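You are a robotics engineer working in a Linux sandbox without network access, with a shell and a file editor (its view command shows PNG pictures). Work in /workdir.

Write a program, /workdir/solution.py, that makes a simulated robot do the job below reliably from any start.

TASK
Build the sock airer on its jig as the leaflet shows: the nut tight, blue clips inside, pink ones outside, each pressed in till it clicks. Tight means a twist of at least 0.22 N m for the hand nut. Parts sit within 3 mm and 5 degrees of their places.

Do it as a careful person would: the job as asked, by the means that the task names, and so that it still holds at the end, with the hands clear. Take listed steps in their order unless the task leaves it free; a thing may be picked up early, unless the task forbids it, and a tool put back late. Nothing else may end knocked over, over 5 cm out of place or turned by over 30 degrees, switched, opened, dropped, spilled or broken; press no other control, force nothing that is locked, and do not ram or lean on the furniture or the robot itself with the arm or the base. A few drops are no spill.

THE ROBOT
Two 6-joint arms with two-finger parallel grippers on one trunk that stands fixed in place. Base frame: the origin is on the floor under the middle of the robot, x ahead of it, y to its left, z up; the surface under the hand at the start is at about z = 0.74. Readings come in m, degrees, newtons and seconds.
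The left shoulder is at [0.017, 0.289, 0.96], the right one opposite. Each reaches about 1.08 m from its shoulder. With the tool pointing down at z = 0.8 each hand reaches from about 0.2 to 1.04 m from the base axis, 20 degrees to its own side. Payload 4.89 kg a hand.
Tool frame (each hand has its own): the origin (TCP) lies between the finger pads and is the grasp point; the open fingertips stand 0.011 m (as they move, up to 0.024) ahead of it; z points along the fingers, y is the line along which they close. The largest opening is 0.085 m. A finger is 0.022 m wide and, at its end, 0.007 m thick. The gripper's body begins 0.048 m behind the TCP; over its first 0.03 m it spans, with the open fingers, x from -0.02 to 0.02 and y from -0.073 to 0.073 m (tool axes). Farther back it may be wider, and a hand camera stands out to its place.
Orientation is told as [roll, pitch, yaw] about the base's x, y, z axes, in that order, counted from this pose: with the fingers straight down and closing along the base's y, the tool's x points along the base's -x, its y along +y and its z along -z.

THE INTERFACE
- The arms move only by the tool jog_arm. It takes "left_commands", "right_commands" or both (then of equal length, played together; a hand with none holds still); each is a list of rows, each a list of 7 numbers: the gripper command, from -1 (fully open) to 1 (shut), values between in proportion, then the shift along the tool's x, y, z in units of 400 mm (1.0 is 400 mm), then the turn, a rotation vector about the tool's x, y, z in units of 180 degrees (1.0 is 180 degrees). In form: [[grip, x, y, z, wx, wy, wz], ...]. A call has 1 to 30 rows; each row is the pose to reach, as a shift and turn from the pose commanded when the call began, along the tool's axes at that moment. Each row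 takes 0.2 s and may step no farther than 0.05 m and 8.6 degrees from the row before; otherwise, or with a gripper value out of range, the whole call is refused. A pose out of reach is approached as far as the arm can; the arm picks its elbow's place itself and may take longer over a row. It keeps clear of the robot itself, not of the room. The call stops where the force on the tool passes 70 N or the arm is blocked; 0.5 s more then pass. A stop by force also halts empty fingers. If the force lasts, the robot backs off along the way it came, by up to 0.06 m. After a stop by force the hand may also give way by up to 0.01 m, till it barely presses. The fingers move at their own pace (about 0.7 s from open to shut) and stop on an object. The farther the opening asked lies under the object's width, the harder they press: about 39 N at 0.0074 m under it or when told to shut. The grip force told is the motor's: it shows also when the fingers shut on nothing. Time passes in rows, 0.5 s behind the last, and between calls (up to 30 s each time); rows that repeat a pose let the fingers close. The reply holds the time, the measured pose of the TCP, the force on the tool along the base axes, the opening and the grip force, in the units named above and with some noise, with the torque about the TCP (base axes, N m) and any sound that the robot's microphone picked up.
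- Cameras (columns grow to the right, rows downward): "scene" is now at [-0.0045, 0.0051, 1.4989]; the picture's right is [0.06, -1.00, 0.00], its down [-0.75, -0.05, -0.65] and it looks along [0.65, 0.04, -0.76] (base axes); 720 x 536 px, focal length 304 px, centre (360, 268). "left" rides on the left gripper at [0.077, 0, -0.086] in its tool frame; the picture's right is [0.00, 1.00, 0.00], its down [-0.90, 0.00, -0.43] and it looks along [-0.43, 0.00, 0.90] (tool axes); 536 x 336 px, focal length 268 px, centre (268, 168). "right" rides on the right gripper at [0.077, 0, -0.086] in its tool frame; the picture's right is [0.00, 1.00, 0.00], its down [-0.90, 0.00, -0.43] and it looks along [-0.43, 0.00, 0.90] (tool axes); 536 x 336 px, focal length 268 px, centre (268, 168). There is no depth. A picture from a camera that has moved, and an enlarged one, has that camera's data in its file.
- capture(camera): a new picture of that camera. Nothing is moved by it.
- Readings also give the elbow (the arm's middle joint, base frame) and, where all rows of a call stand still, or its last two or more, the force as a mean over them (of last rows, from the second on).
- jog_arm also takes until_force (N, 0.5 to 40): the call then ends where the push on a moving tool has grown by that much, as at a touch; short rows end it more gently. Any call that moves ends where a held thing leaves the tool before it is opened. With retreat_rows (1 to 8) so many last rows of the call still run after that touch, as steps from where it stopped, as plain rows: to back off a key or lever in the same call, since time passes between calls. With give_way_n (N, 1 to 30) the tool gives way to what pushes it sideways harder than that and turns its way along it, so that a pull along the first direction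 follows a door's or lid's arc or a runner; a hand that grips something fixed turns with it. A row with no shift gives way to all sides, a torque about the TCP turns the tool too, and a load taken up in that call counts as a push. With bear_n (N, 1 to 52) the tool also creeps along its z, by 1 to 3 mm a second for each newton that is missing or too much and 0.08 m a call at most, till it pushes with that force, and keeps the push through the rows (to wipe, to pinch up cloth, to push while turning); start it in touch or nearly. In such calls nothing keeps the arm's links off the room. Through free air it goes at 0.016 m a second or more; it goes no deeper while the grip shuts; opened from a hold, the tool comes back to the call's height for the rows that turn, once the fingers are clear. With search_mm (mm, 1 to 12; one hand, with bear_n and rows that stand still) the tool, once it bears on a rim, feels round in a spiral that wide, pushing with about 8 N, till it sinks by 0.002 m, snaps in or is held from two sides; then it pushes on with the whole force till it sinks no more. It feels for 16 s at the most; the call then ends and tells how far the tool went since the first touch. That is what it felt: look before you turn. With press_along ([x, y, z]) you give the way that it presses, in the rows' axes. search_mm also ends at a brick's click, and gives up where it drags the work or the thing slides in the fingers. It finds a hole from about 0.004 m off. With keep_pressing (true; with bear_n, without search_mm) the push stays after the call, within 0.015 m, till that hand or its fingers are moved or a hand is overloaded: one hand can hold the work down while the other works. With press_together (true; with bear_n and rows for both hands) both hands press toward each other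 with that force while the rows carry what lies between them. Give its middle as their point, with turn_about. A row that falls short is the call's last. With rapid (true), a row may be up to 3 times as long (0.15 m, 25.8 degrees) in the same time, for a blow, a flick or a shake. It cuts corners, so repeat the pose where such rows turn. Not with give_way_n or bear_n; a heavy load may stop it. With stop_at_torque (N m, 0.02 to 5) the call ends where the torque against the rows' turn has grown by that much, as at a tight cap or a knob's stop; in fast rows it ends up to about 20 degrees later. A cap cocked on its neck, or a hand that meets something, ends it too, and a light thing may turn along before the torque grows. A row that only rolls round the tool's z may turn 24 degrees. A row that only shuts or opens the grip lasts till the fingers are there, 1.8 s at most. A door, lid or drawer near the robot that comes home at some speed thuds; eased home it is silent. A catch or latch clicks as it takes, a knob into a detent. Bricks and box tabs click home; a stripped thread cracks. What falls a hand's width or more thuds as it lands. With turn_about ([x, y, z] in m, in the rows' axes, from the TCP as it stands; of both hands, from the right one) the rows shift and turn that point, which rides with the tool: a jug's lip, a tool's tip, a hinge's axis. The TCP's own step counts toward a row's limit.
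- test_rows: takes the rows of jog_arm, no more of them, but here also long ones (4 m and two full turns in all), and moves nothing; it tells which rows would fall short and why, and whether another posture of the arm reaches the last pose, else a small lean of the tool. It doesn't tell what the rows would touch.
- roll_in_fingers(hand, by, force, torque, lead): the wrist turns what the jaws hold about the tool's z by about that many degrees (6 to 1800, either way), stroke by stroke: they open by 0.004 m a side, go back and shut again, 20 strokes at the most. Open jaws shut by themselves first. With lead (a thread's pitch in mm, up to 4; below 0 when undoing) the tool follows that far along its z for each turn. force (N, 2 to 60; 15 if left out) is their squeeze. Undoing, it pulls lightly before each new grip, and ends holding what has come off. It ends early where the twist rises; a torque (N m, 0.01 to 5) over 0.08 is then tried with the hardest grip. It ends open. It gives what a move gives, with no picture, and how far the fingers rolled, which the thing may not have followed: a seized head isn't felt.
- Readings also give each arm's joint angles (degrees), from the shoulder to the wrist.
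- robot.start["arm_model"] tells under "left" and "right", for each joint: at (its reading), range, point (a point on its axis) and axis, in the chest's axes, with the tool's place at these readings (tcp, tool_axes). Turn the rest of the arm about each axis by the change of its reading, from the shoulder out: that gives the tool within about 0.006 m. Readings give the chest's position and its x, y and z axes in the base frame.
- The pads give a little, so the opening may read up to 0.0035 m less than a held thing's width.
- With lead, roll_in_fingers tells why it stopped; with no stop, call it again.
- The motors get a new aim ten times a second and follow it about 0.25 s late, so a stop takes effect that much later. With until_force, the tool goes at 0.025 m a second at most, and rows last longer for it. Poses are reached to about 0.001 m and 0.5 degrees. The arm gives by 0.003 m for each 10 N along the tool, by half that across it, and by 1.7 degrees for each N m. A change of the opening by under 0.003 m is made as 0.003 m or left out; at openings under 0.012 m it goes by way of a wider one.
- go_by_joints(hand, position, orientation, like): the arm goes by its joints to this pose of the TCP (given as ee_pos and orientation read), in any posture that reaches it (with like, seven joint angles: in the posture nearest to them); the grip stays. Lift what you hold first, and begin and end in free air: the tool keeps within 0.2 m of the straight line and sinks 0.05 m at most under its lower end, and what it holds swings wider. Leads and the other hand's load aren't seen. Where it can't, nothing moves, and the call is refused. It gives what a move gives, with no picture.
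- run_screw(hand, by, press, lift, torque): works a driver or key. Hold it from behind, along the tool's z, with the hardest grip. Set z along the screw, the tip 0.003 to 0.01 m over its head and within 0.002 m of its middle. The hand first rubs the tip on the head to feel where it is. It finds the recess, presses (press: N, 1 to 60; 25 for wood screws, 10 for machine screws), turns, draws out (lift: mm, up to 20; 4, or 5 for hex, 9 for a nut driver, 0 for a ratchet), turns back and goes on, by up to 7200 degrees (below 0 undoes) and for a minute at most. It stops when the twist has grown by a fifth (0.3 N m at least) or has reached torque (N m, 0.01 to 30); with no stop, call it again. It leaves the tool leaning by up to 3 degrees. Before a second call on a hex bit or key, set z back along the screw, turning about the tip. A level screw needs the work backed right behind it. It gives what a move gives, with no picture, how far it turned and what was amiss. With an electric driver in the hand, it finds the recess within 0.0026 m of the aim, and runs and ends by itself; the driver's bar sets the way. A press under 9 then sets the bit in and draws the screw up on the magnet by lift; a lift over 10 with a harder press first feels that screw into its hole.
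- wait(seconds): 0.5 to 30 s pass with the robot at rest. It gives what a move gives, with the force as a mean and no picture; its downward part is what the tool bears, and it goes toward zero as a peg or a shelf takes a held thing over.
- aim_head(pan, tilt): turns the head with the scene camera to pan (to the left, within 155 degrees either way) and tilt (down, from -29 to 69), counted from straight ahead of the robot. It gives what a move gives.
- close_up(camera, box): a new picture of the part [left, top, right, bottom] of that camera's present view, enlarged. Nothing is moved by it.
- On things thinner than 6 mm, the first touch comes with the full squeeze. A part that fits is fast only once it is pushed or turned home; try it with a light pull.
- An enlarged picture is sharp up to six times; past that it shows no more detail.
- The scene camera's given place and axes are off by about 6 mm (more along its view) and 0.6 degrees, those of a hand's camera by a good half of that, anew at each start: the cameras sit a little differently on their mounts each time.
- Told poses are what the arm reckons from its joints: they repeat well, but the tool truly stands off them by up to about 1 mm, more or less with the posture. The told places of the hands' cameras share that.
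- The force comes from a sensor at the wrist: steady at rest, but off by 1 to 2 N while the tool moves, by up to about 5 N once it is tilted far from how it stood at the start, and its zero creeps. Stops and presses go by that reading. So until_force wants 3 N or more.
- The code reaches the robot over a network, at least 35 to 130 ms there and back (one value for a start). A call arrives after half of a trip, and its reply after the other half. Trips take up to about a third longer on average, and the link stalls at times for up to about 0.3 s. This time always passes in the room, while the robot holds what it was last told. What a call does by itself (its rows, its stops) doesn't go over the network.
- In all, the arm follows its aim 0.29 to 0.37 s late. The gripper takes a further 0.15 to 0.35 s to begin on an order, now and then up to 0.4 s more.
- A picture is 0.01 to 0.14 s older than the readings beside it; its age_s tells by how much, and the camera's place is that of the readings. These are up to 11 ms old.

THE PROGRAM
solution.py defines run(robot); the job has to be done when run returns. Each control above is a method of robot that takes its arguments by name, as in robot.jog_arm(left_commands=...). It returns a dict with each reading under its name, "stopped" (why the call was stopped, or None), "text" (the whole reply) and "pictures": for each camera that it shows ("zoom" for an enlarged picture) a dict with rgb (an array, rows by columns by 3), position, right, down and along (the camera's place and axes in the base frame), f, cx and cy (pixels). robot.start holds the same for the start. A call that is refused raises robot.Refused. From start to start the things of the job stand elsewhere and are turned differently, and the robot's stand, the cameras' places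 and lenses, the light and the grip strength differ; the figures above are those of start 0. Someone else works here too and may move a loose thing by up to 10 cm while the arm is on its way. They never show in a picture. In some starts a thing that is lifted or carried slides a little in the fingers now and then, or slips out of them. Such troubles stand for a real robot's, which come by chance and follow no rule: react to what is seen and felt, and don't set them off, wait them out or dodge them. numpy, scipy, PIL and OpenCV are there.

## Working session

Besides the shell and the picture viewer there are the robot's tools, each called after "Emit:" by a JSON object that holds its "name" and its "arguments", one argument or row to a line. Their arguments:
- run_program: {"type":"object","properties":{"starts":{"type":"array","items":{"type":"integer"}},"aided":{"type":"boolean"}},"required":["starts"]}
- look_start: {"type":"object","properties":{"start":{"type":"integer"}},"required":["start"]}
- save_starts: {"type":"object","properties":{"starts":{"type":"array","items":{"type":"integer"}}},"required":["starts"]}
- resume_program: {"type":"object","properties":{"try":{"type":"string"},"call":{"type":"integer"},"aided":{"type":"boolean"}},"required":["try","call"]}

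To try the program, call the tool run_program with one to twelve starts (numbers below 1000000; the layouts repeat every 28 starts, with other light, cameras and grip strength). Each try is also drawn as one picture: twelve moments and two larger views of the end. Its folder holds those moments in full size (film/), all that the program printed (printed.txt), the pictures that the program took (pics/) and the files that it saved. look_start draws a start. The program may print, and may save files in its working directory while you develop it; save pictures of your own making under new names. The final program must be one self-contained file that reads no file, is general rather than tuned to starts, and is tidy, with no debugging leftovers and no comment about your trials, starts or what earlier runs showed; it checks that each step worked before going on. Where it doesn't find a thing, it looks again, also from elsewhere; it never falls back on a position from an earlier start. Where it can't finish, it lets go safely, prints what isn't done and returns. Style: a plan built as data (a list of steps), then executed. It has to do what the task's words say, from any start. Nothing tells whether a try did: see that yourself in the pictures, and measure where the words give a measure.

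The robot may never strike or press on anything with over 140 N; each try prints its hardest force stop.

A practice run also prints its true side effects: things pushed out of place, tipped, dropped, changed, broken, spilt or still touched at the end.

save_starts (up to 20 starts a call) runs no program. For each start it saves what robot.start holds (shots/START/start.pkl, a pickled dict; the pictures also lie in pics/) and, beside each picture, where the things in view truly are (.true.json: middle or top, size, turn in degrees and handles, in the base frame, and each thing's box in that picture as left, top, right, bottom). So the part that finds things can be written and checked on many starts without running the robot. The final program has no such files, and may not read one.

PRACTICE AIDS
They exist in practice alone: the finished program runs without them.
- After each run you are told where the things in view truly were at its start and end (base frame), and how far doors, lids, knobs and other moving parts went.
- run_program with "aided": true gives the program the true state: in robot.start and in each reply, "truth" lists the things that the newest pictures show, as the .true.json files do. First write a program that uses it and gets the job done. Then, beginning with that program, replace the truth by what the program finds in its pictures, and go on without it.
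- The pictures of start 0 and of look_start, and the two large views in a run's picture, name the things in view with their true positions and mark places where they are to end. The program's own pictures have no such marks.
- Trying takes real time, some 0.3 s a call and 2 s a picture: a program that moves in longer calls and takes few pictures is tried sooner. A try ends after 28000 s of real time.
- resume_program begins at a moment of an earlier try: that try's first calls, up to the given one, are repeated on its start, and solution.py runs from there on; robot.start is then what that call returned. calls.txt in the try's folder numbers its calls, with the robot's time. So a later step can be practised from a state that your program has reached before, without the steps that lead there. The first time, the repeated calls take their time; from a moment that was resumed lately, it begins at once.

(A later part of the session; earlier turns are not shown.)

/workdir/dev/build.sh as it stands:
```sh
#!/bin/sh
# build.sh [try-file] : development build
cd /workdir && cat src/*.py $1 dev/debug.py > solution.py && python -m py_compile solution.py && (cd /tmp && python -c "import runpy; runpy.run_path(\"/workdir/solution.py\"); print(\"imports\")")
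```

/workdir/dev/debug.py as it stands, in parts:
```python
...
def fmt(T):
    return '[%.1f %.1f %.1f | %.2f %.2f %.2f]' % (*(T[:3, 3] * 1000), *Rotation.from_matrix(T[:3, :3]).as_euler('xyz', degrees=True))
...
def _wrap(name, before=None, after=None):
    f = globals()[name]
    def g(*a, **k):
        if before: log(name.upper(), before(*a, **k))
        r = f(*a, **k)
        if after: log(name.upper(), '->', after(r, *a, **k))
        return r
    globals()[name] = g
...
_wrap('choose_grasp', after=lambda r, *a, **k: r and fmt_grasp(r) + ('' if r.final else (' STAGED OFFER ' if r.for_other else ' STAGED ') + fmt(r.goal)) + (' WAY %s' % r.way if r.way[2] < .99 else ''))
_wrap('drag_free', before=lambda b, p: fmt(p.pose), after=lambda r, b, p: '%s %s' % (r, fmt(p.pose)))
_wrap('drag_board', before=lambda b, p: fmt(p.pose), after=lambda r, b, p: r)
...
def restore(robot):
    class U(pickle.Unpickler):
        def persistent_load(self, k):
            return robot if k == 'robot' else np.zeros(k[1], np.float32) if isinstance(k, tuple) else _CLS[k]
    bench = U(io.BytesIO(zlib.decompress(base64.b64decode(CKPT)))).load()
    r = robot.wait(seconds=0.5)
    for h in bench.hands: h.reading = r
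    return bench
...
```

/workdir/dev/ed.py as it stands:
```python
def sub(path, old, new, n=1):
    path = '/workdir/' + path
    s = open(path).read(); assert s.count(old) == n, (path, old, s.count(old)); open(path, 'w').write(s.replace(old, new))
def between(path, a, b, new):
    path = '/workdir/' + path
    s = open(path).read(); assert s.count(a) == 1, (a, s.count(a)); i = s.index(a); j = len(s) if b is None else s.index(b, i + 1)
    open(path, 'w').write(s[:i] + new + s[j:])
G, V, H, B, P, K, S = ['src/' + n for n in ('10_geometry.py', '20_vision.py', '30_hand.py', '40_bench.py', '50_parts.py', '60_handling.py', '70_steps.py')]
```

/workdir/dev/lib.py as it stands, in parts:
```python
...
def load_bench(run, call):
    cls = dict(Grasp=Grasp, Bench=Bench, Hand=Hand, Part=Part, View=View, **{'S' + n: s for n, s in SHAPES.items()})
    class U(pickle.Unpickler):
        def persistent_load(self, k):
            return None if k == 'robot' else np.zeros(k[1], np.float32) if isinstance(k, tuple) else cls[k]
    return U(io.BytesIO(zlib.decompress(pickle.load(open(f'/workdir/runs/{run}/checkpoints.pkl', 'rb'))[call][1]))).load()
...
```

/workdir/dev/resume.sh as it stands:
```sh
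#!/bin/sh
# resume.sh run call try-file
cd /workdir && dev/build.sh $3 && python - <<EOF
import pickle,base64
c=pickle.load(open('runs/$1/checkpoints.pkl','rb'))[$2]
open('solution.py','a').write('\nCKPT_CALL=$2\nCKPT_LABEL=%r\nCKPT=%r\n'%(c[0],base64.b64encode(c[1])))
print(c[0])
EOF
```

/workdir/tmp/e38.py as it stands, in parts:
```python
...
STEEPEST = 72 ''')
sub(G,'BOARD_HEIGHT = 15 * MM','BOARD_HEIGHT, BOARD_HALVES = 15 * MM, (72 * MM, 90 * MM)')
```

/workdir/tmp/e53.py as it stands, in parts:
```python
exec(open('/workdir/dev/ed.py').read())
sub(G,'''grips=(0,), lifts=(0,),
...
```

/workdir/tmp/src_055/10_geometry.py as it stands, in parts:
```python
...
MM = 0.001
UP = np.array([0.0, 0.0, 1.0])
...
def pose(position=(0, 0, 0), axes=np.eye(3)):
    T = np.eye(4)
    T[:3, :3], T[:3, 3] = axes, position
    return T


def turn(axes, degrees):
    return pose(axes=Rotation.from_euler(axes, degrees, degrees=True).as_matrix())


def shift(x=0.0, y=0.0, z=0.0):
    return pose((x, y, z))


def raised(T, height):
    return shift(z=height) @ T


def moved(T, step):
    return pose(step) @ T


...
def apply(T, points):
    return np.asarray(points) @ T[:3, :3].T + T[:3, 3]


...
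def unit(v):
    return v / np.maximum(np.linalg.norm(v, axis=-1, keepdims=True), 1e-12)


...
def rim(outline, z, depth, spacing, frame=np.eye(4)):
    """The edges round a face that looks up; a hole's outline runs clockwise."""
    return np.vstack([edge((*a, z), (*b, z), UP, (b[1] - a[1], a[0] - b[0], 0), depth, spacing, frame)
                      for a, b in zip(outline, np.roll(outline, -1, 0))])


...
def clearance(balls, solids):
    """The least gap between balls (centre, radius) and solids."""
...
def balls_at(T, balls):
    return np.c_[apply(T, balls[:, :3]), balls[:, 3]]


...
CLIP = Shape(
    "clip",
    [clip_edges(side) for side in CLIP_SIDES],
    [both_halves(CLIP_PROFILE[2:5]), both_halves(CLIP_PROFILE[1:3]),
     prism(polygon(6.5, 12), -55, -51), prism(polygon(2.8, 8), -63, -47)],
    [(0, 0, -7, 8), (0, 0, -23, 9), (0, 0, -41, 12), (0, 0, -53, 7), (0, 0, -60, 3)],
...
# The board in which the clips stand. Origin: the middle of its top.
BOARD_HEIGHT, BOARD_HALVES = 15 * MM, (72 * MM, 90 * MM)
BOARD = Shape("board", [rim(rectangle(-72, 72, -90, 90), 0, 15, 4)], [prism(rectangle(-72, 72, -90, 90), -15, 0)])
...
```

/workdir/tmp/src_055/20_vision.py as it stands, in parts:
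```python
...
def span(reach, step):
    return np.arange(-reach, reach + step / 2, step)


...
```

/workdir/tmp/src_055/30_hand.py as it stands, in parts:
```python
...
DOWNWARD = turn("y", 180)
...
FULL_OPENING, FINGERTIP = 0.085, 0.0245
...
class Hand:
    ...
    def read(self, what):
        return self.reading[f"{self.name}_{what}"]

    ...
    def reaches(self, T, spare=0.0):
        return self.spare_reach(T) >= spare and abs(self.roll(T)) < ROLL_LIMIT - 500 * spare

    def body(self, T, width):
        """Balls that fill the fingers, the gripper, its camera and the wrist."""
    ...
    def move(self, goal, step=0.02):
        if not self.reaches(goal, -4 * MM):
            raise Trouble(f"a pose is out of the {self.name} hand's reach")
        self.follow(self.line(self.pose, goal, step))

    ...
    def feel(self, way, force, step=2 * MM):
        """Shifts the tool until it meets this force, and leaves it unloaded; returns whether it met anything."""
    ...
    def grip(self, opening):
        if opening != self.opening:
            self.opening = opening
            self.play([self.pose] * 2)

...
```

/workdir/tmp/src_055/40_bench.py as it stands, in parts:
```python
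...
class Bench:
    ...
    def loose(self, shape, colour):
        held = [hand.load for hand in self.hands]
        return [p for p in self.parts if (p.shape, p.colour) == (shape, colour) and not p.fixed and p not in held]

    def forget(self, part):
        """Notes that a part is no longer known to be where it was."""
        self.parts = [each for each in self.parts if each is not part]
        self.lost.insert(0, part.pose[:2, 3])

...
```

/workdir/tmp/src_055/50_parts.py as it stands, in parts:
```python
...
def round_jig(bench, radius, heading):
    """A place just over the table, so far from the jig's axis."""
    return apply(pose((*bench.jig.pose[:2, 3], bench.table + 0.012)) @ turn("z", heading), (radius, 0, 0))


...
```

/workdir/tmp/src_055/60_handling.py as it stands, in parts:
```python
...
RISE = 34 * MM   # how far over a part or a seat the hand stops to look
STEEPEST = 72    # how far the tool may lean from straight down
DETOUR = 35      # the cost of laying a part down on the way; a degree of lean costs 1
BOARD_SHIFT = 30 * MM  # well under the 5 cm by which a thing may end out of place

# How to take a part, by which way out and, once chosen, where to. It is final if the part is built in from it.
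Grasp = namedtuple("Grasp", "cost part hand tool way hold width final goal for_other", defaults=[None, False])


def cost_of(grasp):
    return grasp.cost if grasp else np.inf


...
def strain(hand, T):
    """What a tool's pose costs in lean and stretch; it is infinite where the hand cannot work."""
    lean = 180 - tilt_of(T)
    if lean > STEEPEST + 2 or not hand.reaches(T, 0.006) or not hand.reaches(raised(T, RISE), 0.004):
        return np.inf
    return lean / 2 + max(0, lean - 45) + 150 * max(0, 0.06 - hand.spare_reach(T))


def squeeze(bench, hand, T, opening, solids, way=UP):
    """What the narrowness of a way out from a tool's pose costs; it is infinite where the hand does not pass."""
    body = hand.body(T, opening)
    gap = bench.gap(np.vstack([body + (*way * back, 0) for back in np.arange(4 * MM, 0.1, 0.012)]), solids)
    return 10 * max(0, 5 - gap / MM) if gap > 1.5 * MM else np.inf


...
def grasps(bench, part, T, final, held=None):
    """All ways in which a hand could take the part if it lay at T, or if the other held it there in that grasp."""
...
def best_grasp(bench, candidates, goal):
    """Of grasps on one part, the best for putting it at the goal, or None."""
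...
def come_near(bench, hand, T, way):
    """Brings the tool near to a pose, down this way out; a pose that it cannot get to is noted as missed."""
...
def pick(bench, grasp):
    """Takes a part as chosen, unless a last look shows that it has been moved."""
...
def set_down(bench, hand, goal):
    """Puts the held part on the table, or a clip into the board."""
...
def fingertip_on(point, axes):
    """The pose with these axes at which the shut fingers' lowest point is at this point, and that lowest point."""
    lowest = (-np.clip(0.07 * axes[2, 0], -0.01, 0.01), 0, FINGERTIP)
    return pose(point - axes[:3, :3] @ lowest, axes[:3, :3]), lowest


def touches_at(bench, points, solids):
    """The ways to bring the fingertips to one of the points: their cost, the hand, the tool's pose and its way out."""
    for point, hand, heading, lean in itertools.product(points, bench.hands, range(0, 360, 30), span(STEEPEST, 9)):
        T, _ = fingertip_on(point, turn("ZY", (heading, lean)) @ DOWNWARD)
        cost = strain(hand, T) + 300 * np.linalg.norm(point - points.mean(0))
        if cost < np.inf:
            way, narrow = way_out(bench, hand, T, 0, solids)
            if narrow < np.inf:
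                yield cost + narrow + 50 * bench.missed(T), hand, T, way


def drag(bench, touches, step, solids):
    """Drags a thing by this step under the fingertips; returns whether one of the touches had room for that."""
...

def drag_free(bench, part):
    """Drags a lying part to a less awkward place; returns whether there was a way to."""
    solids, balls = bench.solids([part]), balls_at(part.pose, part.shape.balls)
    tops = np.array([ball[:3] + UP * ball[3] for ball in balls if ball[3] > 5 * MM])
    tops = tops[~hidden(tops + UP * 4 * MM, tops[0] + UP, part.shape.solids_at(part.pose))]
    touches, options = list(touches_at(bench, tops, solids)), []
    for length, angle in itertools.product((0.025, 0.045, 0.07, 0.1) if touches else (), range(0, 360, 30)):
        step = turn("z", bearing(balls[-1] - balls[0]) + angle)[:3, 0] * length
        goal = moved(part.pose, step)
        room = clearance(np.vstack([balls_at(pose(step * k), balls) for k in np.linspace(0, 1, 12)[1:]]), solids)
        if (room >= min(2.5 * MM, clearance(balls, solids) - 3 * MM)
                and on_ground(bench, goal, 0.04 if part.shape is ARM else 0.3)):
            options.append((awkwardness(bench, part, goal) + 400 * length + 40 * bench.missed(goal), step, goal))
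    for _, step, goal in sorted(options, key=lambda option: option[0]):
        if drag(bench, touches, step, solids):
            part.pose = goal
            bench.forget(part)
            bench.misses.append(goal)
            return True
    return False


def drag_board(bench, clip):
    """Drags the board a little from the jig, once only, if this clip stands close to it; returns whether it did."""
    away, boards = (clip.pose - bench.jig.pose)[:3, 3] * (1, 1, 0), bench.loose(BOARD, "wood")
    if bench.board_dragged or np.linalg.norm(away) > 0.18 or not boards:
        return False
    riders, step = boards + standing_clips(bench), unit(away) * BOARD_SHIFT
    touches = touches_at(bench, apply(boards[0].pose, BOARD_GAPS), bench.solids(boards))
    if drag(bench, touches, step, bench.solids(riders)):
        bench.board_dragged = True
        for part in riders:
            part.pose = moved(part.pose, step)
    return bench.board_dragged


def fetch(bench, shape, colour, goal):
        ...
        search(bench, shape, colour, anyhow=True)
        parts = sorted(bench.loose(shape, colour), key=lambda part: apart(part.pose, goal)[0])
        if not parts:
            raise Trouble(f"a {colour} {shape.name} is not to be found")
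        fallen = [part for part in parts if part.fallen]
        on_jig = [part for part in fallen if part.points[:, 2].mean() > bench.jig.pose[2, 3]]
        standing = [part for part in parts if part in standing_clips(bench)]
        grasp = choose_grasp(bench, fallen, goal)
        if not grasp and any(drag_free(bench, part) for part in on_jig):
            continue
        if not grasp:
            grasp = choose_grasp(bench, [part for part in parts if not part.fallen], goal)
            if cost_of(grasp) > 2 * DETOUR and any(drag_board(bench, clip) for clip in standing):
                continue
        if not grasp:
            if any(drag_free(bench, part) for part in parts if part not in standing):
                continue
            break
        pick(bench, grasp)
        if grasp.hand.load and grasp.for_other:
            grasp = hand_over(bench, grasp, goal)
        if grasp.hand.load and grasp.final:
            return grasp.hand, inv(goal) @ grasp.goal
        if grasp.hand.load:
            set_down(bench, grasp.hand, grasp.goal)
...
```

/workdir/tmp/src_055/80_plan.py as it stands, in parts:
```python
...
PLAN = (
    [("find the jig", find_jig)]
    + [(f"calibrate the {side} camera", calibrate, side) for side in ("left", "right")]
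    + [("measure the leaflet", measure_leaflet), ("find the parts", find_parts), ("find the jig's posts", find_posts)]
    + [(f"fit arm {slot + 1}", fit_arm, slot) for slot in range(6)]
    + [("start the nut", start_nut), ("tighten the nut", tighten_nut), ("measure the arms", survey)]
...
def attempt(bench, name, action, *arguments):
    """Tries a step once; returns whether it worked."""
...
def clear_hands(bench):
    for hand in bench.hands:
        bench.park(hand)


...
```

```bash
cd /workdir && cat src/70_steps.py
```

```text
# ---------------------------------------------------------------- the steps

NUT_SEAT = shift(z=ARM_HEIGHT + NUT_HEIGHT)
NUT_TORQUE = 0.3  # N m, a safe margin over the 0.22 that is asked for


def arm_seat(slot):
    return SLOTS[slot] @ shift(PIN_RADIUS - PIN_HOLE, 0, ARM_HEIGHT)


def clip_seat(colour):
    return shift(CLIP_HOLES[colour], 0, CLIP_HEIGHT)


def fit_arm(bench, slot):
    """Puts an arm on a pin of the hub."""
    seat = arm_seat(slot)
    hand, _ = fetch(bench, ARM, "green", bench.jig.pose @ seat)
    arm = hand.load
    engage(bench, hand, bench.jig, seat, PIN_HEIGHT, 7 * MM)
    release(hand)
    view = hand.snap(arm.points).behind(bench.solids([arm]))
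    arm.pose, seen = fit([view], ARM, "green", bench.jig.pose @ seat, play_on(UP, 20, 10))
    if seen < 0.6 or apart(arm.pose, bench.jig.pose @ seat)[0] > 3 * MM:
        bench.forget(arm)
        raise Trouble("the arm does not lie in its place")
    arm.fixed, bench.built["arm", slot] = True, arm


def roll_nut(bench, hand, degrees):
    """Turns the nut between the fingers, lets go and measures its height; returns whether it met the torque."""
    nut, hand.load = bench.built["nut"], None
    stopped = hand.order(bench.robot.roll_in_fingers, hand=hand.name, by=degrees, lead=np.copysign(NUT_PITCH, degrees),
                         torque=NUT_TORQUE if degrees > 0 else 2 * NUT_TORQUE)
    hand.opening = hand.width
    hand.grip(NUT.width + SLACK)
    hand.move(raised(hand.pose, 0.04), 0.008)
    view = hand.snap(nut.points, 0.012)
    guess = view.best_of(NUT, "yellow", spread(bench.jig.pose @ NUT_SEAT, zs=range(-2, 16)), 1.5 * MM)
    T, seen = fit([view], NUT, "yellow", guess, (2, 2, 5, 2, 2, 0.01), 4 * MM)
    if seen < 0.5:
        raise Trouble("the nut is not made out on the stud")
    nut.pose = T
    return "torque" in (stopped or "")


def start_nut(bench):
    """Sets the nut on the stud and gives it its first turn."""
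    if "nut" not in bench.built:
        hand, way = fetch(bench, NUT, "yellow", bench.jig.pose @ NUT_SEAT)
        nut = hand.load
        engage(bench, hand, bench.jig, NUT_SEAT @ way, STUD_HEIGHT - ARM_HEIGHT, 3.5 * MM)
        nut.pose, nut.fixed, bench.built["nut"] = hand.load_pose, True, nut
        roll_nut(bench, hand, 360)


def reach_knob(bench):
    """Brings the open fingers round the knob of the nut on the stud; returns the hand."""
    foot = bench.built["nut"].pose[2, 3] - NUT.handle[2]
    place = np.r_[bench.jig.pose[:2, 3], foot + FINGERTIP + 3 * MM]
    hand = bench.nearer_hand(bench.home[:3, 3])
    over = hand.posed(place + UP * 0.04, -UP, 0)
    hand.grip(NUT.width + SLACK)
    bench.go(hand, over)
    hand.settle(over)
    hand.feel(-UP * 0.04, 5, 4 * MM)
    return hand


def tighten_nut(bench):
    """Runs the nut down on the arms until it takes the torque; one that sticks on the way is turned back."""
    tight = any(roll_nut(bench, reach_knob(bench), 720) for _ in range(6))
    high = bench.built["nut"].pose[2, 3] - (bench.jig.pose @ NUT_SEAT)[2, 3]
    if tight and high > 4 * MM:
        roll_nut(bench, reach_knob(bench), -360)
    if not tight or high > 4 * MM:
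        raise Trouble(f"the nut is {'stuck' if tight else 'loose'}, {high / MM:.0f} mm over the arms")


def measure_arm(bench, hand, slot):
    """Measures a built-in arm, and with it its clips; returns the view, or None if the arm is not made out."""
    arm, *clips = (bench.built[kind, slot] for kind in ("arm", *CLIP_HOLES) if (kind, slot) in bench.built)
    whole = hand.snap(np.vstack([part.points for part in (arm, *clips)]), 0.012)
    view = whole.behind(bench.solids([arm, bench.jig], 1 * MM))
    guess = view.best_of(ARM, "green", [bench.swung(arm.pose, angle) for angle in span(5, 0.25)], 1 * MM)
    T, seen = fit([view], ARM, "green", guess, KNOWN)
    if seen < 0.4:
        return None
    arm.pose = T
    for clip in clips:
        clip.pose = arm.pose @ clip_seat(clip.colour)
    return whole


def survey(bench):
    """Measures all arms from one place, above them or else to a side; returns a view of each."""
    hand, points = bench.nearer_hand(bench.home[:3, 3]), np.vstack([part.points for part in bench.built.values()])
    for pointing in [-UP] + [leaning(15, heading) for heading in range(0, 360, 90)]:
        bench.go(hand, bench.viewpoint(hand, points, 0.44, pointing=pointing))
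        hand.grip(FULL_OPENING)
        views = [measure_arm(bench, hand, slot) for slot in range(6)]
        if all(views):
            return views
    raise Trouble("an arm is not made out on the jig")


def clicked(hand):
    return "snap" in hand.heard or "click" in hand.heard


def press_till_click(hand, depth):
    for force in (24, 32, 40):
        if not clicked(hand):
            hand.feel(-UP * depth, force, 1 * MM)


def press_home(bench, clip):
    """Pushes on a clip with the shut fingertips, which can bear harder than a grip."""
    hand = bench.grasp.hand
    over, lowest = fingertip_on(clip.pose[:3, 3] + UP * 0.006, clip.pose @ inv(bench.grasp.hold))
    bench.go(hand, raised(over, 0.006))
    hand.grip(0)
    hand.settle(over, lowest)
    press_till_click(hand, 0.06)
    hand.grip(SLACK)
    hand.move(raised(over, 0.01))
    if not clicked(hand):
        raise Trouble(f"the {clip} does not click")


def fit_clip(bench, colour, slot):
    """Sets a clip in its hole and presses it till it clicks."""
    arm, seat = bench.built["arm", slot], clip_seat(colour)
    if (colour, slot) not in bench.built:
        hand, way = fetch(bench, CLIP, colour, arm.pose @ seat)
        clip, hand.heard = hand.load, ""
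        engage(bench, hand, arm, seat @ way, CLIP_STUD, 5 * MM)
        press_till_click(hand, 0.028)
        release(hand)
        clip.pose = arm.pose @ seat @ way
        if not clicked(hand) and not confirm(bench, hand, clip):
            raise Trouble(f"the {clip} does not stand in its hole")
        clip.fixed, bench.built[colour, slot] = True, clip
    if not clicked(bench.grasp.hand):
        press_home(bench, bench.built[colour, slot])


def skews(bench):
    """How far each pink clip stands beside its place, midway between where the hub and the jig would have it."""
    survey(bench)
    view = bench.nearer_hand(bench.home[:3, 3]).snap(bench.jig.points, 0).behind(bench.solids([bench.jig], 1 * MM))
    hub, seen = fit([view], JIG, None, bench.home, play_on(UP, 2, 2))
    hub = hub if seen > 0.4 else bench.home
    hub = hub @ turn("z", bearing((inv(hub) @ bench.home)[:3, 0]) / 2)
    return np.array([(inv(hub @ SLOTS[slot]) @ bench.built["pink", slot].pose)[1, 3] for slot in range(6)])


def push_aside(bench, clip, distance):
    """Pushes a built-in clip along its y with one of the open fingers, which swings its arm on the pin."""
    grasp = min(grasps(bench, clip, clip.pose, True), key=cost_of, default=None)
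    if not grasp:
        raise Trouble(f"no hand gets at a {clip}")
    hand = grasp.hand
    hand.grip(grasp.width + SLACK)
    bench.go(hand, raised(grasp.tool, RISE))
    T, seen = locate(hand.snap(clip.points).behind(bench.solids([clip])), CLIP, clip.colour, clip.pose)
    around = pose((T if seen > 0.45 else clip.pose)[:3, 3], clip.pose[:3, :3]) @ inv(grasp.hold)
    hand.settle(raised(around, RISE))
    if not hand.feel(-UP * (RISE - 6 * MM), 5, 3 * MM):
        step = clip.pose[:3, 1] * (distance + np.copysign(hand.width - CLIP.width, distance) / 2)
        hand.settle(moved(around, step + UP * 6 * MM), (0, 0, 0.015))
        hand.move(raised(around, 6 * MM))
    hand.move(raised(around, RISE), 0.008)


def straighten(bench):
    """The hub has some play in the jig, so the nut leaves the arms askew on their pins: eases them into line."""
    for limit in np.linspace(1, 2, 16) * MM:
        slot, offset = max(enumerate(skews(bench)), key=lambda skew: abs(skew[1]))
        if abs(offset) < limit:
            return
        push_aside(bench, bench.built["pink", slot], -offset)
    raise Trouble("the arms stay askew")


def check_clips(bench):
    """Looks whether each hole has its clip."""
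    views = survey(bench)
    for colour, (slot, view) in itertools.product(CLIP_HOLES, enumerate(views)):
        clip = bench.built[colour, slot]
        in_sight = view.behind(bench.solids([clip], 3 * MM)).shows(apply(clip.pose, CLIP_HEAD)).all()
        if in_sight and not stands_at(view, colour, clip.pose, 0.2):
            raise Trouble(f"a {clip} is not seen in its place")
```

```bash
cd /workdir && cat > tmp/e57.py <<'EOF'
exec(open('/workdir/dev/ed.py').read())
sub(G, "BOARD_HEIGHT, BOARD_HALVES = 15 * MM, (72 * MM, 90 * MM)", "BOARD_HEIGHT = 15 * MM")
sub(K, '''may end out of place

''', '''may end out of place

# The tool's heading, lean and roll in dragging a thing: the plain choice, and a finer one for under the jig's rim.
POSTURES = list(itertools.product(range(0, 360, 30), span(STEEPEST, 9), [0]))
LOW_POSTURES = list(itertools.product(range(0, 360, 10), range(STEEPEST, 45, -8), range(0, 360, 30)))

''')
sub(K, "    lowest = (-np.clip(0.07 * axes[2, 0], -0.01, 0.01), 0, FINGERTIP)\n",
       "    lowest = (*np.clip(-7 * axes[2, :2], -1, 1) * (10 * MM, 6 * MM), FINGERTIP)\n")
sub(K, "def touches_at(bench, points, solids):", "def touches_at(bench, points, solids, postures):")
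sub(K, '''    for point, hand, heading, lean in itertools.product(points, bench.hands, range(0, 360, 30), span(STEEPEST, 9)):
        T, _ = fingertip_on(point, turn("ZY", (heading, lean)) @ DOWNWARD)
''', '''    for point, hand, posture in itertools.product(points, bench.hands, postures):
        T, _ = fingertip_on(point, turn("ZYZ", posture) @ DOWNWARD)
''')
sub(K, "def drag_free(bench, part):", "def drag_free(bench, part, postures):")
sub(K, "list(touches_at(bench, tops, solids)), []", "list(touches_at(bench, tops, solids, postures)), []")
sub(K, "BOARD_GAPS), bench.solids(boards))", "BOARD_GAPS), bench.solids(boards), POSTURES)")
sub(K, "any(drag_free(bench, part) for part in on_jig)", "any(drag_free(bench, part, POSTURES) for part in on_jig)")
sub(K, '''            if any(drag_free(bench, part) for part in parts if part not in standing):
''', '''            lying = [part for part in parts if part not in standing]
            if any(drag_free(bench, part, postures) for postures in (POSTURES, LOW_POSTURES) for part in lying):
''')
sub('dev/debug.py', "_wrap('drag_free', before=lambda b, p: fmt(p.pose), after=lambda r, b, p: '%s %s' % (r, fmt(p.pose)))", "_wrap('drag_free', before=lambda b, p, q: fmt(p.pose) + ' postures %d' % len(q), after=lambda r, b, p, q: '%s %s' % (r, fmt(p.pose)))")
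EOF
python tmp/e57.py
cat > tmp/setup_in.py <<'EOF'
# finds how to put a clip at a target under the rim: lay it down outside, drag it in
import os; os.environ['OMP_NUM_THREADS']='1'; os.environ['OPENBLAS_NUM_THREADS']='1'
exec(open('/workdir/dev/lib.py').read())
import sys
run,call,r,h,yaw=sys.argv[1],int(sys.argv[2]),*map(float,sys.argv[3:6])
b=load_bench(run,call); clip=b.loose(CLIP,'pink')[0]
c=round_jig(b,r,h); c[2]=b.table+0.0063
target=pose(c)@turn('z',yaw)@turn('x',90)@shift(z=0.031)
solids,balls=b.solids([clip]),balls_at(target,CLIP.balls)
tops=np.array([ball[:3]+UP*ball[3] for ball in balls if ball[3]>5*MM])
touches=sorted(touches_at(b,tops,solids,LOW_POSTURES),key=lambda t:t[0]); print(fmt(target),len(touches))
for t in touches[:6]: print('  %.0f'%t[0],t[1].name,fmt(t[2]@DOWNWARD),t[3])
firsts=grasps(b,clip,clip.pose,False)
for length,angle in itertools.product((0.03,0.045,0.06,0.08,0.1),range(0,360,15)):
    step=turn('z',angle)[:3,0]*length; goal=moved(target,step)
    if np.linalg.norm((c+step-b.jig.pose[:3,3])[:2])<0.155: continue
    if clearance(np.vstack([balls_at(pose(step*k),balls) for k in np.linspace(0,1,12)]),solids)<-2*MM: continue
    steps=[pose(step*k) for k in np.linspace(0,1,12)]
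    ok=next((t for t in touches[:30] if all(strain(t[1],s@t[2])+squeeze(b,t[1],s@t[2],0,solids,t[3])<np.inf for s in steps[::-1])),None)
    if not ok: continue
    g=best_grasp(b,firsts,goal); print(length,angle,g and g.cost,flush=True)
    if g:
        pickle.dump(dict(goal=goal.tolist(),hand=ok[1].name,T=ok[2].tolist(),way=ok[3].tolist(),step=step.tolist()),open(f'tmp/in_{run}.pkl','wb')); break
EOF
(timeout 560 python tmp/setup_in.py 056_start161 437 0.137 -10 182.8 > tmp/s1.txt 2>&1 & timeout 560 python tmp/setup_in.py 053_start207 486 0.1293 -4.21 47.77 > tmp/s2.txt 2>&1; wait); cat tmp/s1.txt tmp/s2.txt
```

```text
[859.6 57.6 746.0 | 90.00 0.00 -177.20] 8
  68 right [867.1 -8.3 776.4 | 36.55 45.89 -24.08] [ 0.284 -0.779  0.559]
  68 right [867.1 -8.3 776.4 | -36.55 -45.89 155.92] [ 0.284 -0.779  0.559]
  74 right [865.3 -12.0 774.2 | 45.71 51.11 -27.21] [ 0.156 -0.885  0.438]
  86 right [868.0 -11.3 771.7 | -56.00 -0.00 -160.00] [ 0.284 -0.779  0.559]
  86 right [868.0 -11.3 771.7 | 56.00 0.00 20.00] [ 0.284 -0.779  0.559]
  95 right [861.9 -11.0 775.2 | 52.09 24.49 2.11] [ 0.284 -0.779  0.559]
0.03 0 None
0.03 15 None
0.03 30 None
0.03 45 None
0.03 300 None
0.03 315 None
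0.03 330 None
0.03 345 None
0.045 0 None
0.045 15 None
0.045 30 None
0.045 45 None
0.045 285 None
0.045 300 None
0.045 315 None
0.045 330 None
0.045 345 None
0.06 0 None
0.06 15 None
0.06 30 None
0.06 270 None
0.06 285 None
0.06 300 None
0.06 315 None
0.06 330 None
0.06 345 None
0.08 0 77.65234943238305
[876.4 -80.4 745.7 | 90.00 0.00 47.77] 14
  53 right [877.0 -91.6 772.4 | -56.00 -0.00 -160.00] [ 0.284 -0.779  0.559]
  53 right [877.0 -91.6 772.4 | 56.00 0.00 20.00] [ 0.284 -0.779  0.559]
  68 right [876.1 -88.6 777.1 | 36.55 45.89 -24.08] [ 0.284 -0.779  0.559]
  68 right [876.1 -88.6 777.1 | -36.55 -45.89 155.92] [ 0.284 -0.779  0.559]
  74 right [874.4 -92.3 774.9 | 45.71 51.11 -27.21] [ 0.156 -0.885  0.438]
  75 right [874.6 -94.8 769.8 | 64.00 0.00 10.00] [ 0.156 -0.885  0.438]
0.03 0 None
0.03 15 None
0.03 30 None
0.03 330 None
0.03 345 None
0.045 0 None
0.045 15 None
0.045 30 None
0.045 45 None
0.045 300 None
0.045 315 None
0.045 330 None
0.045 345 None
0.06 0 None
0.06 15 None
0.06 30 None
0.06 45 None
0.06 60 None
0.06 285 None
0.06 300 None
0.06 315 None
0.06 330 None
0.06 345 None
0.08 0 None
0.08 15 None
0.08 30 None
0.08 45 None
0.08 60 None
0.08 75 None
0.08 270 88.64363412621022
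```

```bash
cd /workdir && cat > dev/try_in.tpl <<'EOF'


# ---- practice only: lays the last pink clip down, drags it under the rim, forgets it, then runs the real step
SETUP = @SETUP@
def run(robot):
    bench = restore(robot); DBG['bench'] = bench
    clip = bench.loose(CLIP, 'pink')[0]
    goal, T, way, step = (np.array(SETUP[k]) for k in ('goal', 'T', 'way', 'step'))
    g = best_grasp(bench, grasps(bench, clip, clip.pose, False), goal)
    pick(bench, g); set_down(bench, g.hand, g.goal)
    off = (clip.pose - g.goal)[:3, 3] * (1, 1, 0)
    hand = next(h for h in bench.hands if h.name == SETUP['hand'])
    log('SETUP DRAG', drag(bench, [(0, hand, moved(T, step + off), way)], -step - off, bench.solids([clip])))
    clip.pose = moved(goal, -step); bench.forget(clip); bench.misses = []
    first = [s[0] for s in PLAN].index(CKPT_LABEL)
    for _ in range(4):
        if attempt(bench, *PLAN[first]): print('fitted'); break
        attempt(bench, "free the hands", recover)
    clear_hands(bench)
EOF
cat > dev/try_in.sh <<'EOF'
#!/bin/sh
cd /workdir && python -c "
import pickle
open('dev/try_in.py','w').write(open('dev/try_in.tpl').read().replace('@SETUP@',repr(pickle.load(open('tmp/in_$1.pkl','rb')))))" && dev/resume.sh $1 $2 dev/try_in.py
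EOF
chmod +x dev/try_in.sh; dev/try_in.sh 056_start161 437; for s in 207 209 216 198 90; do echo $s; cat runs/053_start$s/printed.txt; done
```

```text
imports
fit pink clip 6
207
fit arm 1: the green arm did not come up
The airer is built.
209
The airer is built.
216
The airer is built.
198
The airer is built.
90
The airer is built.
```

Emit:
{"name": "resume_program", "arguments": {
  "try": "056_start161",
  "call": 437,
  "aided": true
}}

```text
start 161: the program ran to its end; ended at 1311 s after 127 calls; force stops 0; side effects: none; picture: runs/057_start161/film.png
truly, at the start (base frame, m): airer arm middle [0.959, 0.124, 0.747], turned -45.0 degrees; airer arm middle [0.642, 0.331, 0.747], turned -42.0 degrees; airer arm middle [0.748, 0.535, 0.747], turned 102.0 degrees; airer arm middle [0.593, 0.518, 0.747], turned -32.0 degrees; airer arm middle [0.714, 0.432, 0.747], turned 12.0 degrees; airer arm middle [0.81, 0.382, 0.747], turned 88.0 degrees; sock clip middle [0.905, -0.231, 0.778], turned 7.0 degrees; sock clip middle [0.853, -0.237, 0.778], turned 7.0 degrees; sock clip middle [0.796, -0.198, 0.778], turned 7.0 degrees; sock clip middle [0.899, -0.186, 0.778], turned 7.0 degrees; sock clip middle [0.785, -0.107, 0.778], turned 7.0 degrees; sock clip middle [0.79, -0.152, 0.778], turned 7.0 degrees; sock clip middle [0.837, -0.1, 0.778], turned 7.0 degrees; sock clip middle [0.848, -0.192, 0.778], turned 7.0 degrees; sock clip middle [0.894, -0.14, 0.778], turned 7.0 degrees; sock clip middle [0.842, -0.146, 0.778], turned 7.0 degrees
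truly, at the end (base frame, m): airer arm middle [0.727, -0.031, 0.825], turned -88.0 degrees; airer arm middle [0.796, 0.011, 0.825], turned -28.0 degrees; airer arm middle [0.655, 0.008, 0.825], turned -149.0 degrees; airer arm middle [0.654, 0.089, 0.825], turned 152.0 degrees; airer arm middle [0.724, 0.131, 0.825], turned 91.0 degrees; airer arm middle [0.794, 0.092, 0.825], turned 32.0 degrees; sock clip middle [0.658, 0.01, 0.854], turned 31.0 degrees; sock clip middle [0.657, 0.087, 0.854], turned -28.0 degrees; sock clip middle [0.791, 0.091, 0.854], turned 32.0 degrees; sock clip middle [0.724, 0.128, 0.854], turned 91.0 degrees; sock clip middle [0.727, -0.028, 0.854], turned 92.0 degrees; sock clip middle [0.794, 0.012, 0.854], turned -28.0 degrees; sock clip middle [0.841, -0.014, 0.854], turned -28.0 degrees; sock clip middle [0.611, -0.018, 0.854], turned 31.0 degrees; sock clip middle [0.609, 0.113, 0.854], turned -28.0 degrees; sock clip middle [0.723, 0.182, 0.854], turned 91.0 degrees
fit pink clip 6: stopped in row 9 (left hand): the held thing left the tool; the commanded pose is now the measured one
fitted
```

```bash
cd /workdir && grep -v "^  fit\|settle" runs/057_start161/log.txt | cut -c1-230 | sed -n 1,90p
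```

```text
    t1016.0 l 2  [0.3602, 0.5994, 1.0818] [0.2, 0.1, 0.0] F [-0.1, 0.4, -0.1] w 0.0252 0.1 
    t1020.4 r 18  [0.3624, -0.6012, 1.081] [0.1, 0.3, 0.5] F [-0.1, -0.4, 0.6] w 0.0235 0.2 
    t1026.8 l 27  [0.8, -0.2271, 0.8485] [0.1, 42.1, 97.4] F [-0.4, 1.7, 0.6] w 0.0252 0.0 
    t1031.1 l 12 {'until_force': 5} [0.7992, -0.2278, 0.8149] [0.1, 42.1, 97.4] F [-0.5, 1.6, 0.5] w 0.0252 0.0 
    t1032.8 l 2  [0.7992, -0.2278, 0.8149] [0.1, 42.1, 97.4] F [-0.4, 1.8, 0.3] w 0.0139 44.8 
    t1034.4 l 4 {'until_force': 15} [0.7993, -0.2279, 0.8306] [0.1, 42.1, 97.4] F [-0.6, 1.8, -0.3] w 0.0139 44.6 
PICK -> [8.8 0.0 15.0 | -42.00 -0.00 90.00] key [-33.32   0.    61.81]
    t1043.5 l 37  [0.9393, 0.0625, 0.7959] [-0.1, -47.9, -86.9] F [-0.6, 1.9, 0.7] w 0.0139 44.8 
MEASURE_HOLD -> [9.1 -0.1 14.0 | -38.24 0.00 90.51] key [-29.85  -0.4   63.49]
MEASURE_HOLD -> err(tool) [ -80.4  -102.04  -24.79] tilt true 0 est 86.1 foot err 46.5
    t1047.7 l 16 {'until_force': 4} [0.9392, 0.0627, 0.7637] [-0.4, -52.1, -86.7] F [-0.7, 1.6, 1.6] w 0.0139 44.9 stopped in row 11 (left hand): touch
    t1049.2 l 2  [0.9392, 0.0626, 0.7637] [-0.4, -52.1, -86.7] F [-0.6, 1.9, 0.6] w 0.0255 0.1 
    t1050.9 l 5  [0.9394, 0.0626, 0.7975] [-0.4, -52.1, -86.7] F [-0.9, 1.7, -0.3] w 0.0261 0.0 
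    t1053.1 r 2  [0.3627, -0.6011, 1.0811] [0.0, 0.3, 0.5] F [0.1, 0.0, 0.5] w 0.0 36.3 
    t1059.6 l 27  [0.3609, 0.6008, 1.0796] [-0.1, -0.1, -0.1] F [0.3, 0.4, -0.3] w 0.0261 0.1 
    t1065.7 r 22  [0.9428, -0.094, 0.814] [45.8, 51.2, -37.1] F [0.1, -0.4, 0.7] w 0.0 36.4 
    t1067.7 r 6  [0.9414, -0.043, 0.7895] [45.7, 51.2, -37.1] F [0.2, -0.8, 0.8] w 0.0 35.9 
    t1075.3 r 30 {'until_force': 4} [0.9422, -0.0123, 0.7739] [45.8, 51.2, -37.1] F [-0.1, -0.4, 0.6] w 0.0 36.5 
    t1076.9 r 11 {'until_force': 4} [0.9423, -0.0126, 0.773] [45.8, 51.2, -37.1] F [-0.1, -0.1, 1.0] w 0.0 35.6 stopped in row 5 (right hand): touch
    t1081.0 r 12 {'until_force': 20} [0.8615, -0.0121, 0.7702] [45.8, 51.1, -37.1] F [0.2, -0.2, 0.8] w 0.0 35.9 
    t1082.6 r 2  [0.8615, -0.0121, 0.7701] [45.8, 51.2, -37.1] F [0.2, -0.1, 0.8] w 0.0041 0.0 
    t1083.9 r 3  [0.8617, -0.0191, 0.7733] [45.8, 51.2, -37.1] F [0.1, 0.1, 0.8] w 0.0041 0.0 
    t1085.7 r 5  [0.8617, -0.0496, 0.7886] [45.8, 51.2, -37.1] F [0.0, -0.3, 0.7] w 0.0041 0.0 
SETUP DRAG True
CHECKPOINT 464 fit pink clip 6
    t1091.1 r 20  [0.6101, -0.3237, 0.9349] [-0.2, -0.1, -4.2] F [0.4, 0.2, 0.4] w 0.0041 0.0 
    t1094.1 r 11  [0.3604, -0.6005, 1.0794] [-0.1, -0.1, 0.2] F [-0.1, -0.2, 0.4] w 0.0041 0.0 
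    t1099.5 l 23  [0.9028, 0.2268, 0.901] [-8.1, -49.2, -93.8] F [-1.2, 1.8, 0.4] w 0.0255 0.0 
    t1101.5 l 2  [0.9029, 0.227, 0.901] [-8.1, -49.2, -93.8] F [-0.9, 2.0, 0.3] w 0.0853 0.1 
EXAMINE pink [940.    30.32 747.7 ]
    t1106.0 l 16  [0.9014, 0.0297, 0.9158] [9.5, 3.0, -130.7] F [0.2, 0.8, 0.3] w 0.0853 0.0 
    t1107.8 l 3  [0.8734, 0.0018, 0.9041] [10.9, 16.4, -130.0] F [0.1, 1.0, 0.5] w 0.0853 0.1 
    t1109.2 l 2  [0.8733, 0.002, 0.904] [12.0, 16.4, -126.7] F [0.3, 0.9, 0.6] w 0.0853 0.2 
    t1110.9 l 3  [0.9034, 0.0281, 0.9163] [9.9, 1.7, -123.6] F [-0.9, 0.9, 0.5] w 0.0853 0.0 
    t1113.2 l 6  [0.9319, 0.1162, 0.8972] [17.5, -30.8, -121.5] F [-0.3, 1.1, 0.5] w 0.0853 0.0 
CARVE -> 605
MAKE_OUT clip 605 [940.1 31.3 754.1 | 92.39 10.50 -86.20] -> [939.7 60.4 747.0 | 89.94 2.77 -178.01] seen 0.75
CHOOSE_GRASP -> cost 44 left pink clip at [939.7 60.4 747.0 | 89.94 2.77 -178.01] tool [938.4 65.5 769.7 | 2.91 -17.92 -88.91] hold [2.1 -0.0 23.2 | -72.00 0.00 90.00] rolls -78 -102 spare 0.009 0.267 STAGED [640.0 320.0 745.7 | 9
    t1129.1 l 2  [0.9319, 0.1164, 0.8977] [17.5, -30.8, -121.5] F [-0.1, 1.7, 0.7] w 0.0249 0.1 
    t1131.0 l 6  [0.9364, 0.0652, 0.8025] [3.0, -18.0, -88.8] F [-0.4, 1.2, 0.4] w 0.0249 0.0 
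    t1135.3 l 12 {'until_force': 5} [0.9375, 0.0663, 0.7695] [2.9, -18.5, -86.2] F [-0.1, 1.4, 0.7] w 0.0249 0.1 
    t1137.1 l 2  [0.9375, 0.0663, 0.7697] [3.0, -18.5, -86.2] F [0.1, 1.3, 0.8] w 0.0133 45.1 
    t1138.6 l 4 {'until_force': 15} [0.9363, 0.0665, 0.786] [2.9, -18.5, -86.2] F [-0.2, 1.4, -0.2] w 0.0133 44.9 
PICK -> [2.1 -0.0 23.3 | -72.00 0.00 90.00] key [-57.85   0.    42.74]
    t1145.2 l 28  [0.6406, 0.3254, 0.8033] [-0.1, -17.8, -90.2] F [-0.6, 1.3, 0.4] w 0.0133 44.6 
MEASURE_HOLD -> [1.2 -0.2 24.3 | -70.64 0.24 90.21] key [-58.23  -0.36  45.17]
MEASURE_HOLD -> err(tool) [-123.25   83.19  -39.4 ] tilt true 0 est 88.4 foot err 43.9
    t1149.4 l 16 {'until_force': 4} [0.6404, 0.3273, 0.7701] [-0.2, -19.2, -89.3] F [0.1, 1.7, 0.6] w 0.0133 44.3 stopped in row 11 (left hand): touch
    t1151.0 l 2  [0.6404, 0.3273, 0.77] [-0.2, -19.2, -89.3] F [-0.1, 1.7, 0.5] w 0.0255 0.1 
    t1152.7 l 5  [0.6402, 0.3274, 0.8034] [-0.2, -19.2, -89.3] F [-0.2, 1.2, -0.4] w 0.0255 0.0 
CHOOSE_GRASP -> cost 88 left pink clip at [640.7 320.5 745.7 | 90.00 -0.00 177.87] tool [639.2 281.0 766.1 | 0.00 -0.00 87.87] hold [-39.5 0.0 20.4 | -90.00 0.00 -90.00] rolls 88 -0 spare 0.283 0.246 STAGED OFFER [500.0 -150.0 100
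    t1159.9 l 2  [0.6402, 0.3274, 0.8034] [-0.2, -19.2, -89.3] F [-0.3, 1.6, -0.5] w 0.0325 0.0 
    t1165.5 l 24  [0.6395, 0.2811, 0.8008] [0.0, 0.3, 87.9] F [0.1, 1.3, 0.3] w 0.0325 0.1 
    t1169.7 l 12 {'until_force': 5} [0.6393, 0.281, 0.7659] [0.0, -0.2, 87.8] F [-0.2, 0.9, 0.2] w 0.0325 0.0 
    t1171.3 l 2  [0.6392, 0.281, 0.7659] [0.0, -0.2, 87.8] F [-0.2, 0.9, 0.2] w 0.0209 44.8 
    t1172.8 l 4 {'until_force': 15} [0.6391, 0.2813, 0.782] [0.0, -0.2, 87.8] F [-0.2, 1.1, -0.3] w 0.0209 45.2 
PICK -> [-39.7 0.0 20.3 | -90.00 0.00 -90.00] key [23.33 -0.   20.34]
HAND_OVER 
    t1175.5 l 34  [0.6274, 0.2494, 0.923] [-3.5, 2.7, 79.2] F [-0.2, 1.3, 0.3] w 0.0 36.4 heard: thud | stopped in row 9 (left hand): the held thing left the tool; the commanded pose is now the measured one
TROUBLE stopped in row 9 (left hand): the held thing left the tool; the commanded pose is now the measured one
CHECKPOINT 503 fit pink clip 6
    t1179.7 l 4  [0.6386, 0.3072, 0.9818] [-0.1, 0.1, 83.6] F [0.0, 0.7, 0.0] w 0.0 35.8 
    t1181.8 l 2  [0.6386, 0.3071, 0.9818] [-0.1, 0.1, 83.6] F [-0.1, 0.9, -0.3] w 0.0853 0.1 
TAKE_STOCK -> pc0 bc0 yn0 ga0 wb1
TAKE_STOCK -> pc0 bc0 yn0 ga0 wb1
EXAMINE pink [726.35 246.19 747.7 ]
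    t1184.5 l 6  [0.7382, 0.2575, 0.9192] [0.1, -0.2, 46.6] F [-0.2, 1.1, 0.1] w 0.0853 0.0 
    t1187.0 l 6  [0.6375, 0.2588, 0.8953] [-26.6, -23.5, 51.3] F [-0.2, 1.0, 0.7] w 0.0853 0.1 
    t1191.5 l 16  [0.7103, 0.1781, 0.905] [16.5, 11.4, -57.7] F [-0.1, 0.2, 0.7] w 0.0853 0.1 
    t1193.9 l 6  [0.7408, 0.2648, 0.9193] [-7.7, -6.7, -43.2] F [-0.3, 0.6, 0.1] w 0.0853 0.1 
    t1196.1 l 5  [0.7402, 0.3359, 0.894] [-29.4, -19.1, -30.0] F [-0.6, 1.6, -0.2] w 0.0853 0.0 
CARVE -> 487
MAKE_OUT clip 487 [724.9 247.4 752.1 | 66.43 1.52 59.22] -> [712.5 221.3 745.2 | 90.45 -5.94 -30.36] seen 0.80
CHOOSE_GRASP -> cost 100 left pink clip at [712.5 221.3 745.2 | 90.45 -5.94 -30.36] tool [728.4 253.1 767.4 | 6.09 12.38 -119.05] hold [-39.5 0.0 14.2 | -78.00 0.00 -90.00] rolls -115 -4 spare 0.269 0.221 STAGED OFFER [500.0 -150.
    t1213.4 l 2  [0.7402, 0.3361, 0.8937] [-29.6, -19.1, -30.0] F [-0.2, 1.7, 0.0] w 0.0331 0.1 
    t1217.2 l 15  [0.7252, 0.2549, 0.802] [6.0, 12.4, -119.1] F [-0.3, 1.0, 0.6] w 0.0331 0.0 
    t1221.4 l 12 {'until_force': 5} [0.7271, 0.252, 0.7671] [6.5, 12.6, -118.5] F [-0.4, 0.7, 1.4] w 0.0331 0.4 
    t1223.1 l 2  [0.727, 0.252, 0.7672] [6.5, 12.6, -118.5] F [-0.4, 0.5, 0.9] w 0.0212 44.8 
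    t1224.7 l 4 {'until_force': 15} [0.7253, 0.2529, 0.7823] [6.4, 12.6, -118.5] F [-0.2, 0.6, 0.5] w 0.0212 44.1 
PICK -> [-38.9 0.0 14.0 | -78.00 0.00 -90.00] key [22.74 -0.   27.11]
HAND_OVER 
    t1230.5 l 24  [0.4867, -0.1319, 0.9755] [-0.6, -78.1, -51.7] F [-0.6, 2.8, 1.3] w 0.0212 45.2 
MEASURE_HOLD -> [-38.2 0.4 14.0 | -78.33 0.12 -90.21] key [23.54  0.18 26.79]
MEASURE_HOLD -> err(tool) [128.75 167.96  -9.21] tilt true 0 est 0.4 foot err -124.9
    t1232.4 r 2  [0.3606, -0.6005, 1.0794] [-0.2, -0.1, 0.2] F [0.0, -0.3, 1.0] w 0.0241 0.0 
    t1238.6 r 27  [0.5003, -0.1485, 1.0482] [-0.2, -0.5, -142.5] F [0.0, -0.2, 0.9] w 0.0241 0.1 
    t1244.8 r 12 {'until_force': 5} [0.5011, -0.1485, 1.0138] [-0.2, -0.4, -148.0] F [0.3, -0.2, 0.8] w 0.0241 0.0 
    t1246.3 r 2  [0.5011, -0.1485, 1.0138] [-0.2, -0.4, -148.0] F [0.5, -0.1, 0.7] w 0.0119 45.3 
    t1247.7 l 2  [0.4867, -0.132, 0.9755] [-0.4, -78.0, -51.8] F [-0.6, 2.6, 1.2] w 0.0336 0.0 
    t1250.0 l 8  [0.4509, -0.0862, 0.9876] [-0.4, -78.0, -51.9] F [-0.8, 1.9, 1.2] w 0.0336 0.0 
```

```bash
cd /workdir && python - <<'EOF'
s=open('tmp/setup_in.py').read()
i=s.index("tops=np.array")
s=s[:i]+'''firsts=grasps(b,clip,clip.pose,False)
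length,angle=map(float,sys.argv[6:8])
d=turn('z',angle)[:3,0]; step=d*length; goal=moved(target,step)
reach=((apply(target,CLIP.points)-c)@d).max()
print('grasp',cost_of(best_grasp(b,firsts,goal)),reach)
point=c+d*(reach+0.002); point[2]=b.table+0.003
touches=sorted(touches_at(b,point[None],solids,LOW_POSTURES+POSTURES),key=lambda t:t[0]); print(fmt(target),len(touches))
steps=[pose((step+d*0.015)*k) for k in np.linspace(0,1,12)]
ok=next((t for t in touches[:60] if all(strain(t[1],s@t[2])+squeeze(b,t[1],s@t[2],0,solids,t[3])<np.inf for s in steps[::-1])),None)
print(ok and (ok[1].name,fmt(ok[2]@DOWNWARD)))
pickle.dump(dict(goal=goal.tolist(),hand=ok[1].name,T=ok[2].tolist(),way=ok[3].tolist(),step=step.tolist()),open(f'tmp/in_{run}.pkl','wb'))
'''
open('tmp/setup_in2.py','w').write(s)
s=open('dev/try_in.tpl').read()
s=s.replace("""    log('SETUP DRAG', drag(bench, [(0, hand, moved(T, step + off), way)], -step - off, bench.solids([clip])))
""","""    S = moved(T, step + 0.015 * unit(step))
    hand.grip(0); come_near(bench, hand, S, way); hand.feel(-way * RISE, 5); hand.feel((T - hand.pose)[:3, 3], 8, 0.004)
    hand.move(moved(hand.pose, unit(step) * 0.004)); hand.move(moved(hand.pose, way * 0.06), 0.008)
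""")
open('dev/try_in.tpl','w').write(s)
EOF
python tmp/setup_in2.py 056_start161 437 0.137 -10 182.8 0.08 0 && dev/try_in.sh 056_start161 437
```

```text
grasp 77.65234943238305 0.011159410191121544
[859.6 57.6 746.0 | 90.00 0.00 -177.20] 1
NoneTraceback (most recent call last):
  File "/workdir/tmp/setup_in2.py", line 20, in <module>
    pickle.dump(dict(goal=goal.tolist(),hand=ok[1].name,T=ok[2].tolist(),way=ok[3].tolist(),step=step.tolist()),open(f'tmp/in_{run}.pkl','wb'))
                                             ~~^^^
TypeError: 'NoneType' object is not subscriptable
```

```bash
cd /workdir && python - <<'EOF'
s=open('tmp/setup_in2.py').read()
i=s.index("touches=sorted")
s=s[:i]+'''steps=[pose((step+d*0.015)*k) for k in np.linspace(0,1,8)]
best=None
for hand,posture in itertools.product(b.hands,itertools.product(range(0,360,5),range(40,80,6),range(0,360,30))):
    T,_=fingertip_on(point+UP*0.002,turn('ZYZ',posture)@DOWNWARD)
    if not (hand.reaches(T,0.002) and hand.reaches(raised(steps[-1]@T,RISE),0.002)): continue
    if b.gap(hand.body(T,0),solids)<0: continue
    gap=min(b.gap(hand.body(s@T,0),solids) for s in steps)
    if not best or gap>best[0]: best=(gap,hand,T,UP); print(gap,hand.name,posture)
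ok=best
pickle.dump(dict(goal=goal.tolist(),hand=ok[1].name,T=ok[2].tolist(),way=ok[3].tolist(),step=step.tolist()),open(f'tmp/in_{run}.pkl','wb'))
'''
open('tmp/setup_in2.py','w').write(s)
EOF
python tmp/setup_in2.py 056_start161 437 0.137 -10 182.8 0.08 0
```

```text
grasp 77.65234943238305 0.011159410191121544Traceback (most recent call last):
  File "/workdir/tmp/setup_in2.py", line 25, in <module>
    pickle.dump(dict(goal=goal.tolist(),hand=ok[1].name,T=ok[2].tolist(),way=ok[3].tolist(),step=step.tolist()),open(f'tmp/in_{run}.pkl','wb'))
                                             ~~^^^
TypeError: 'NoneType' object is not subscriptable
```

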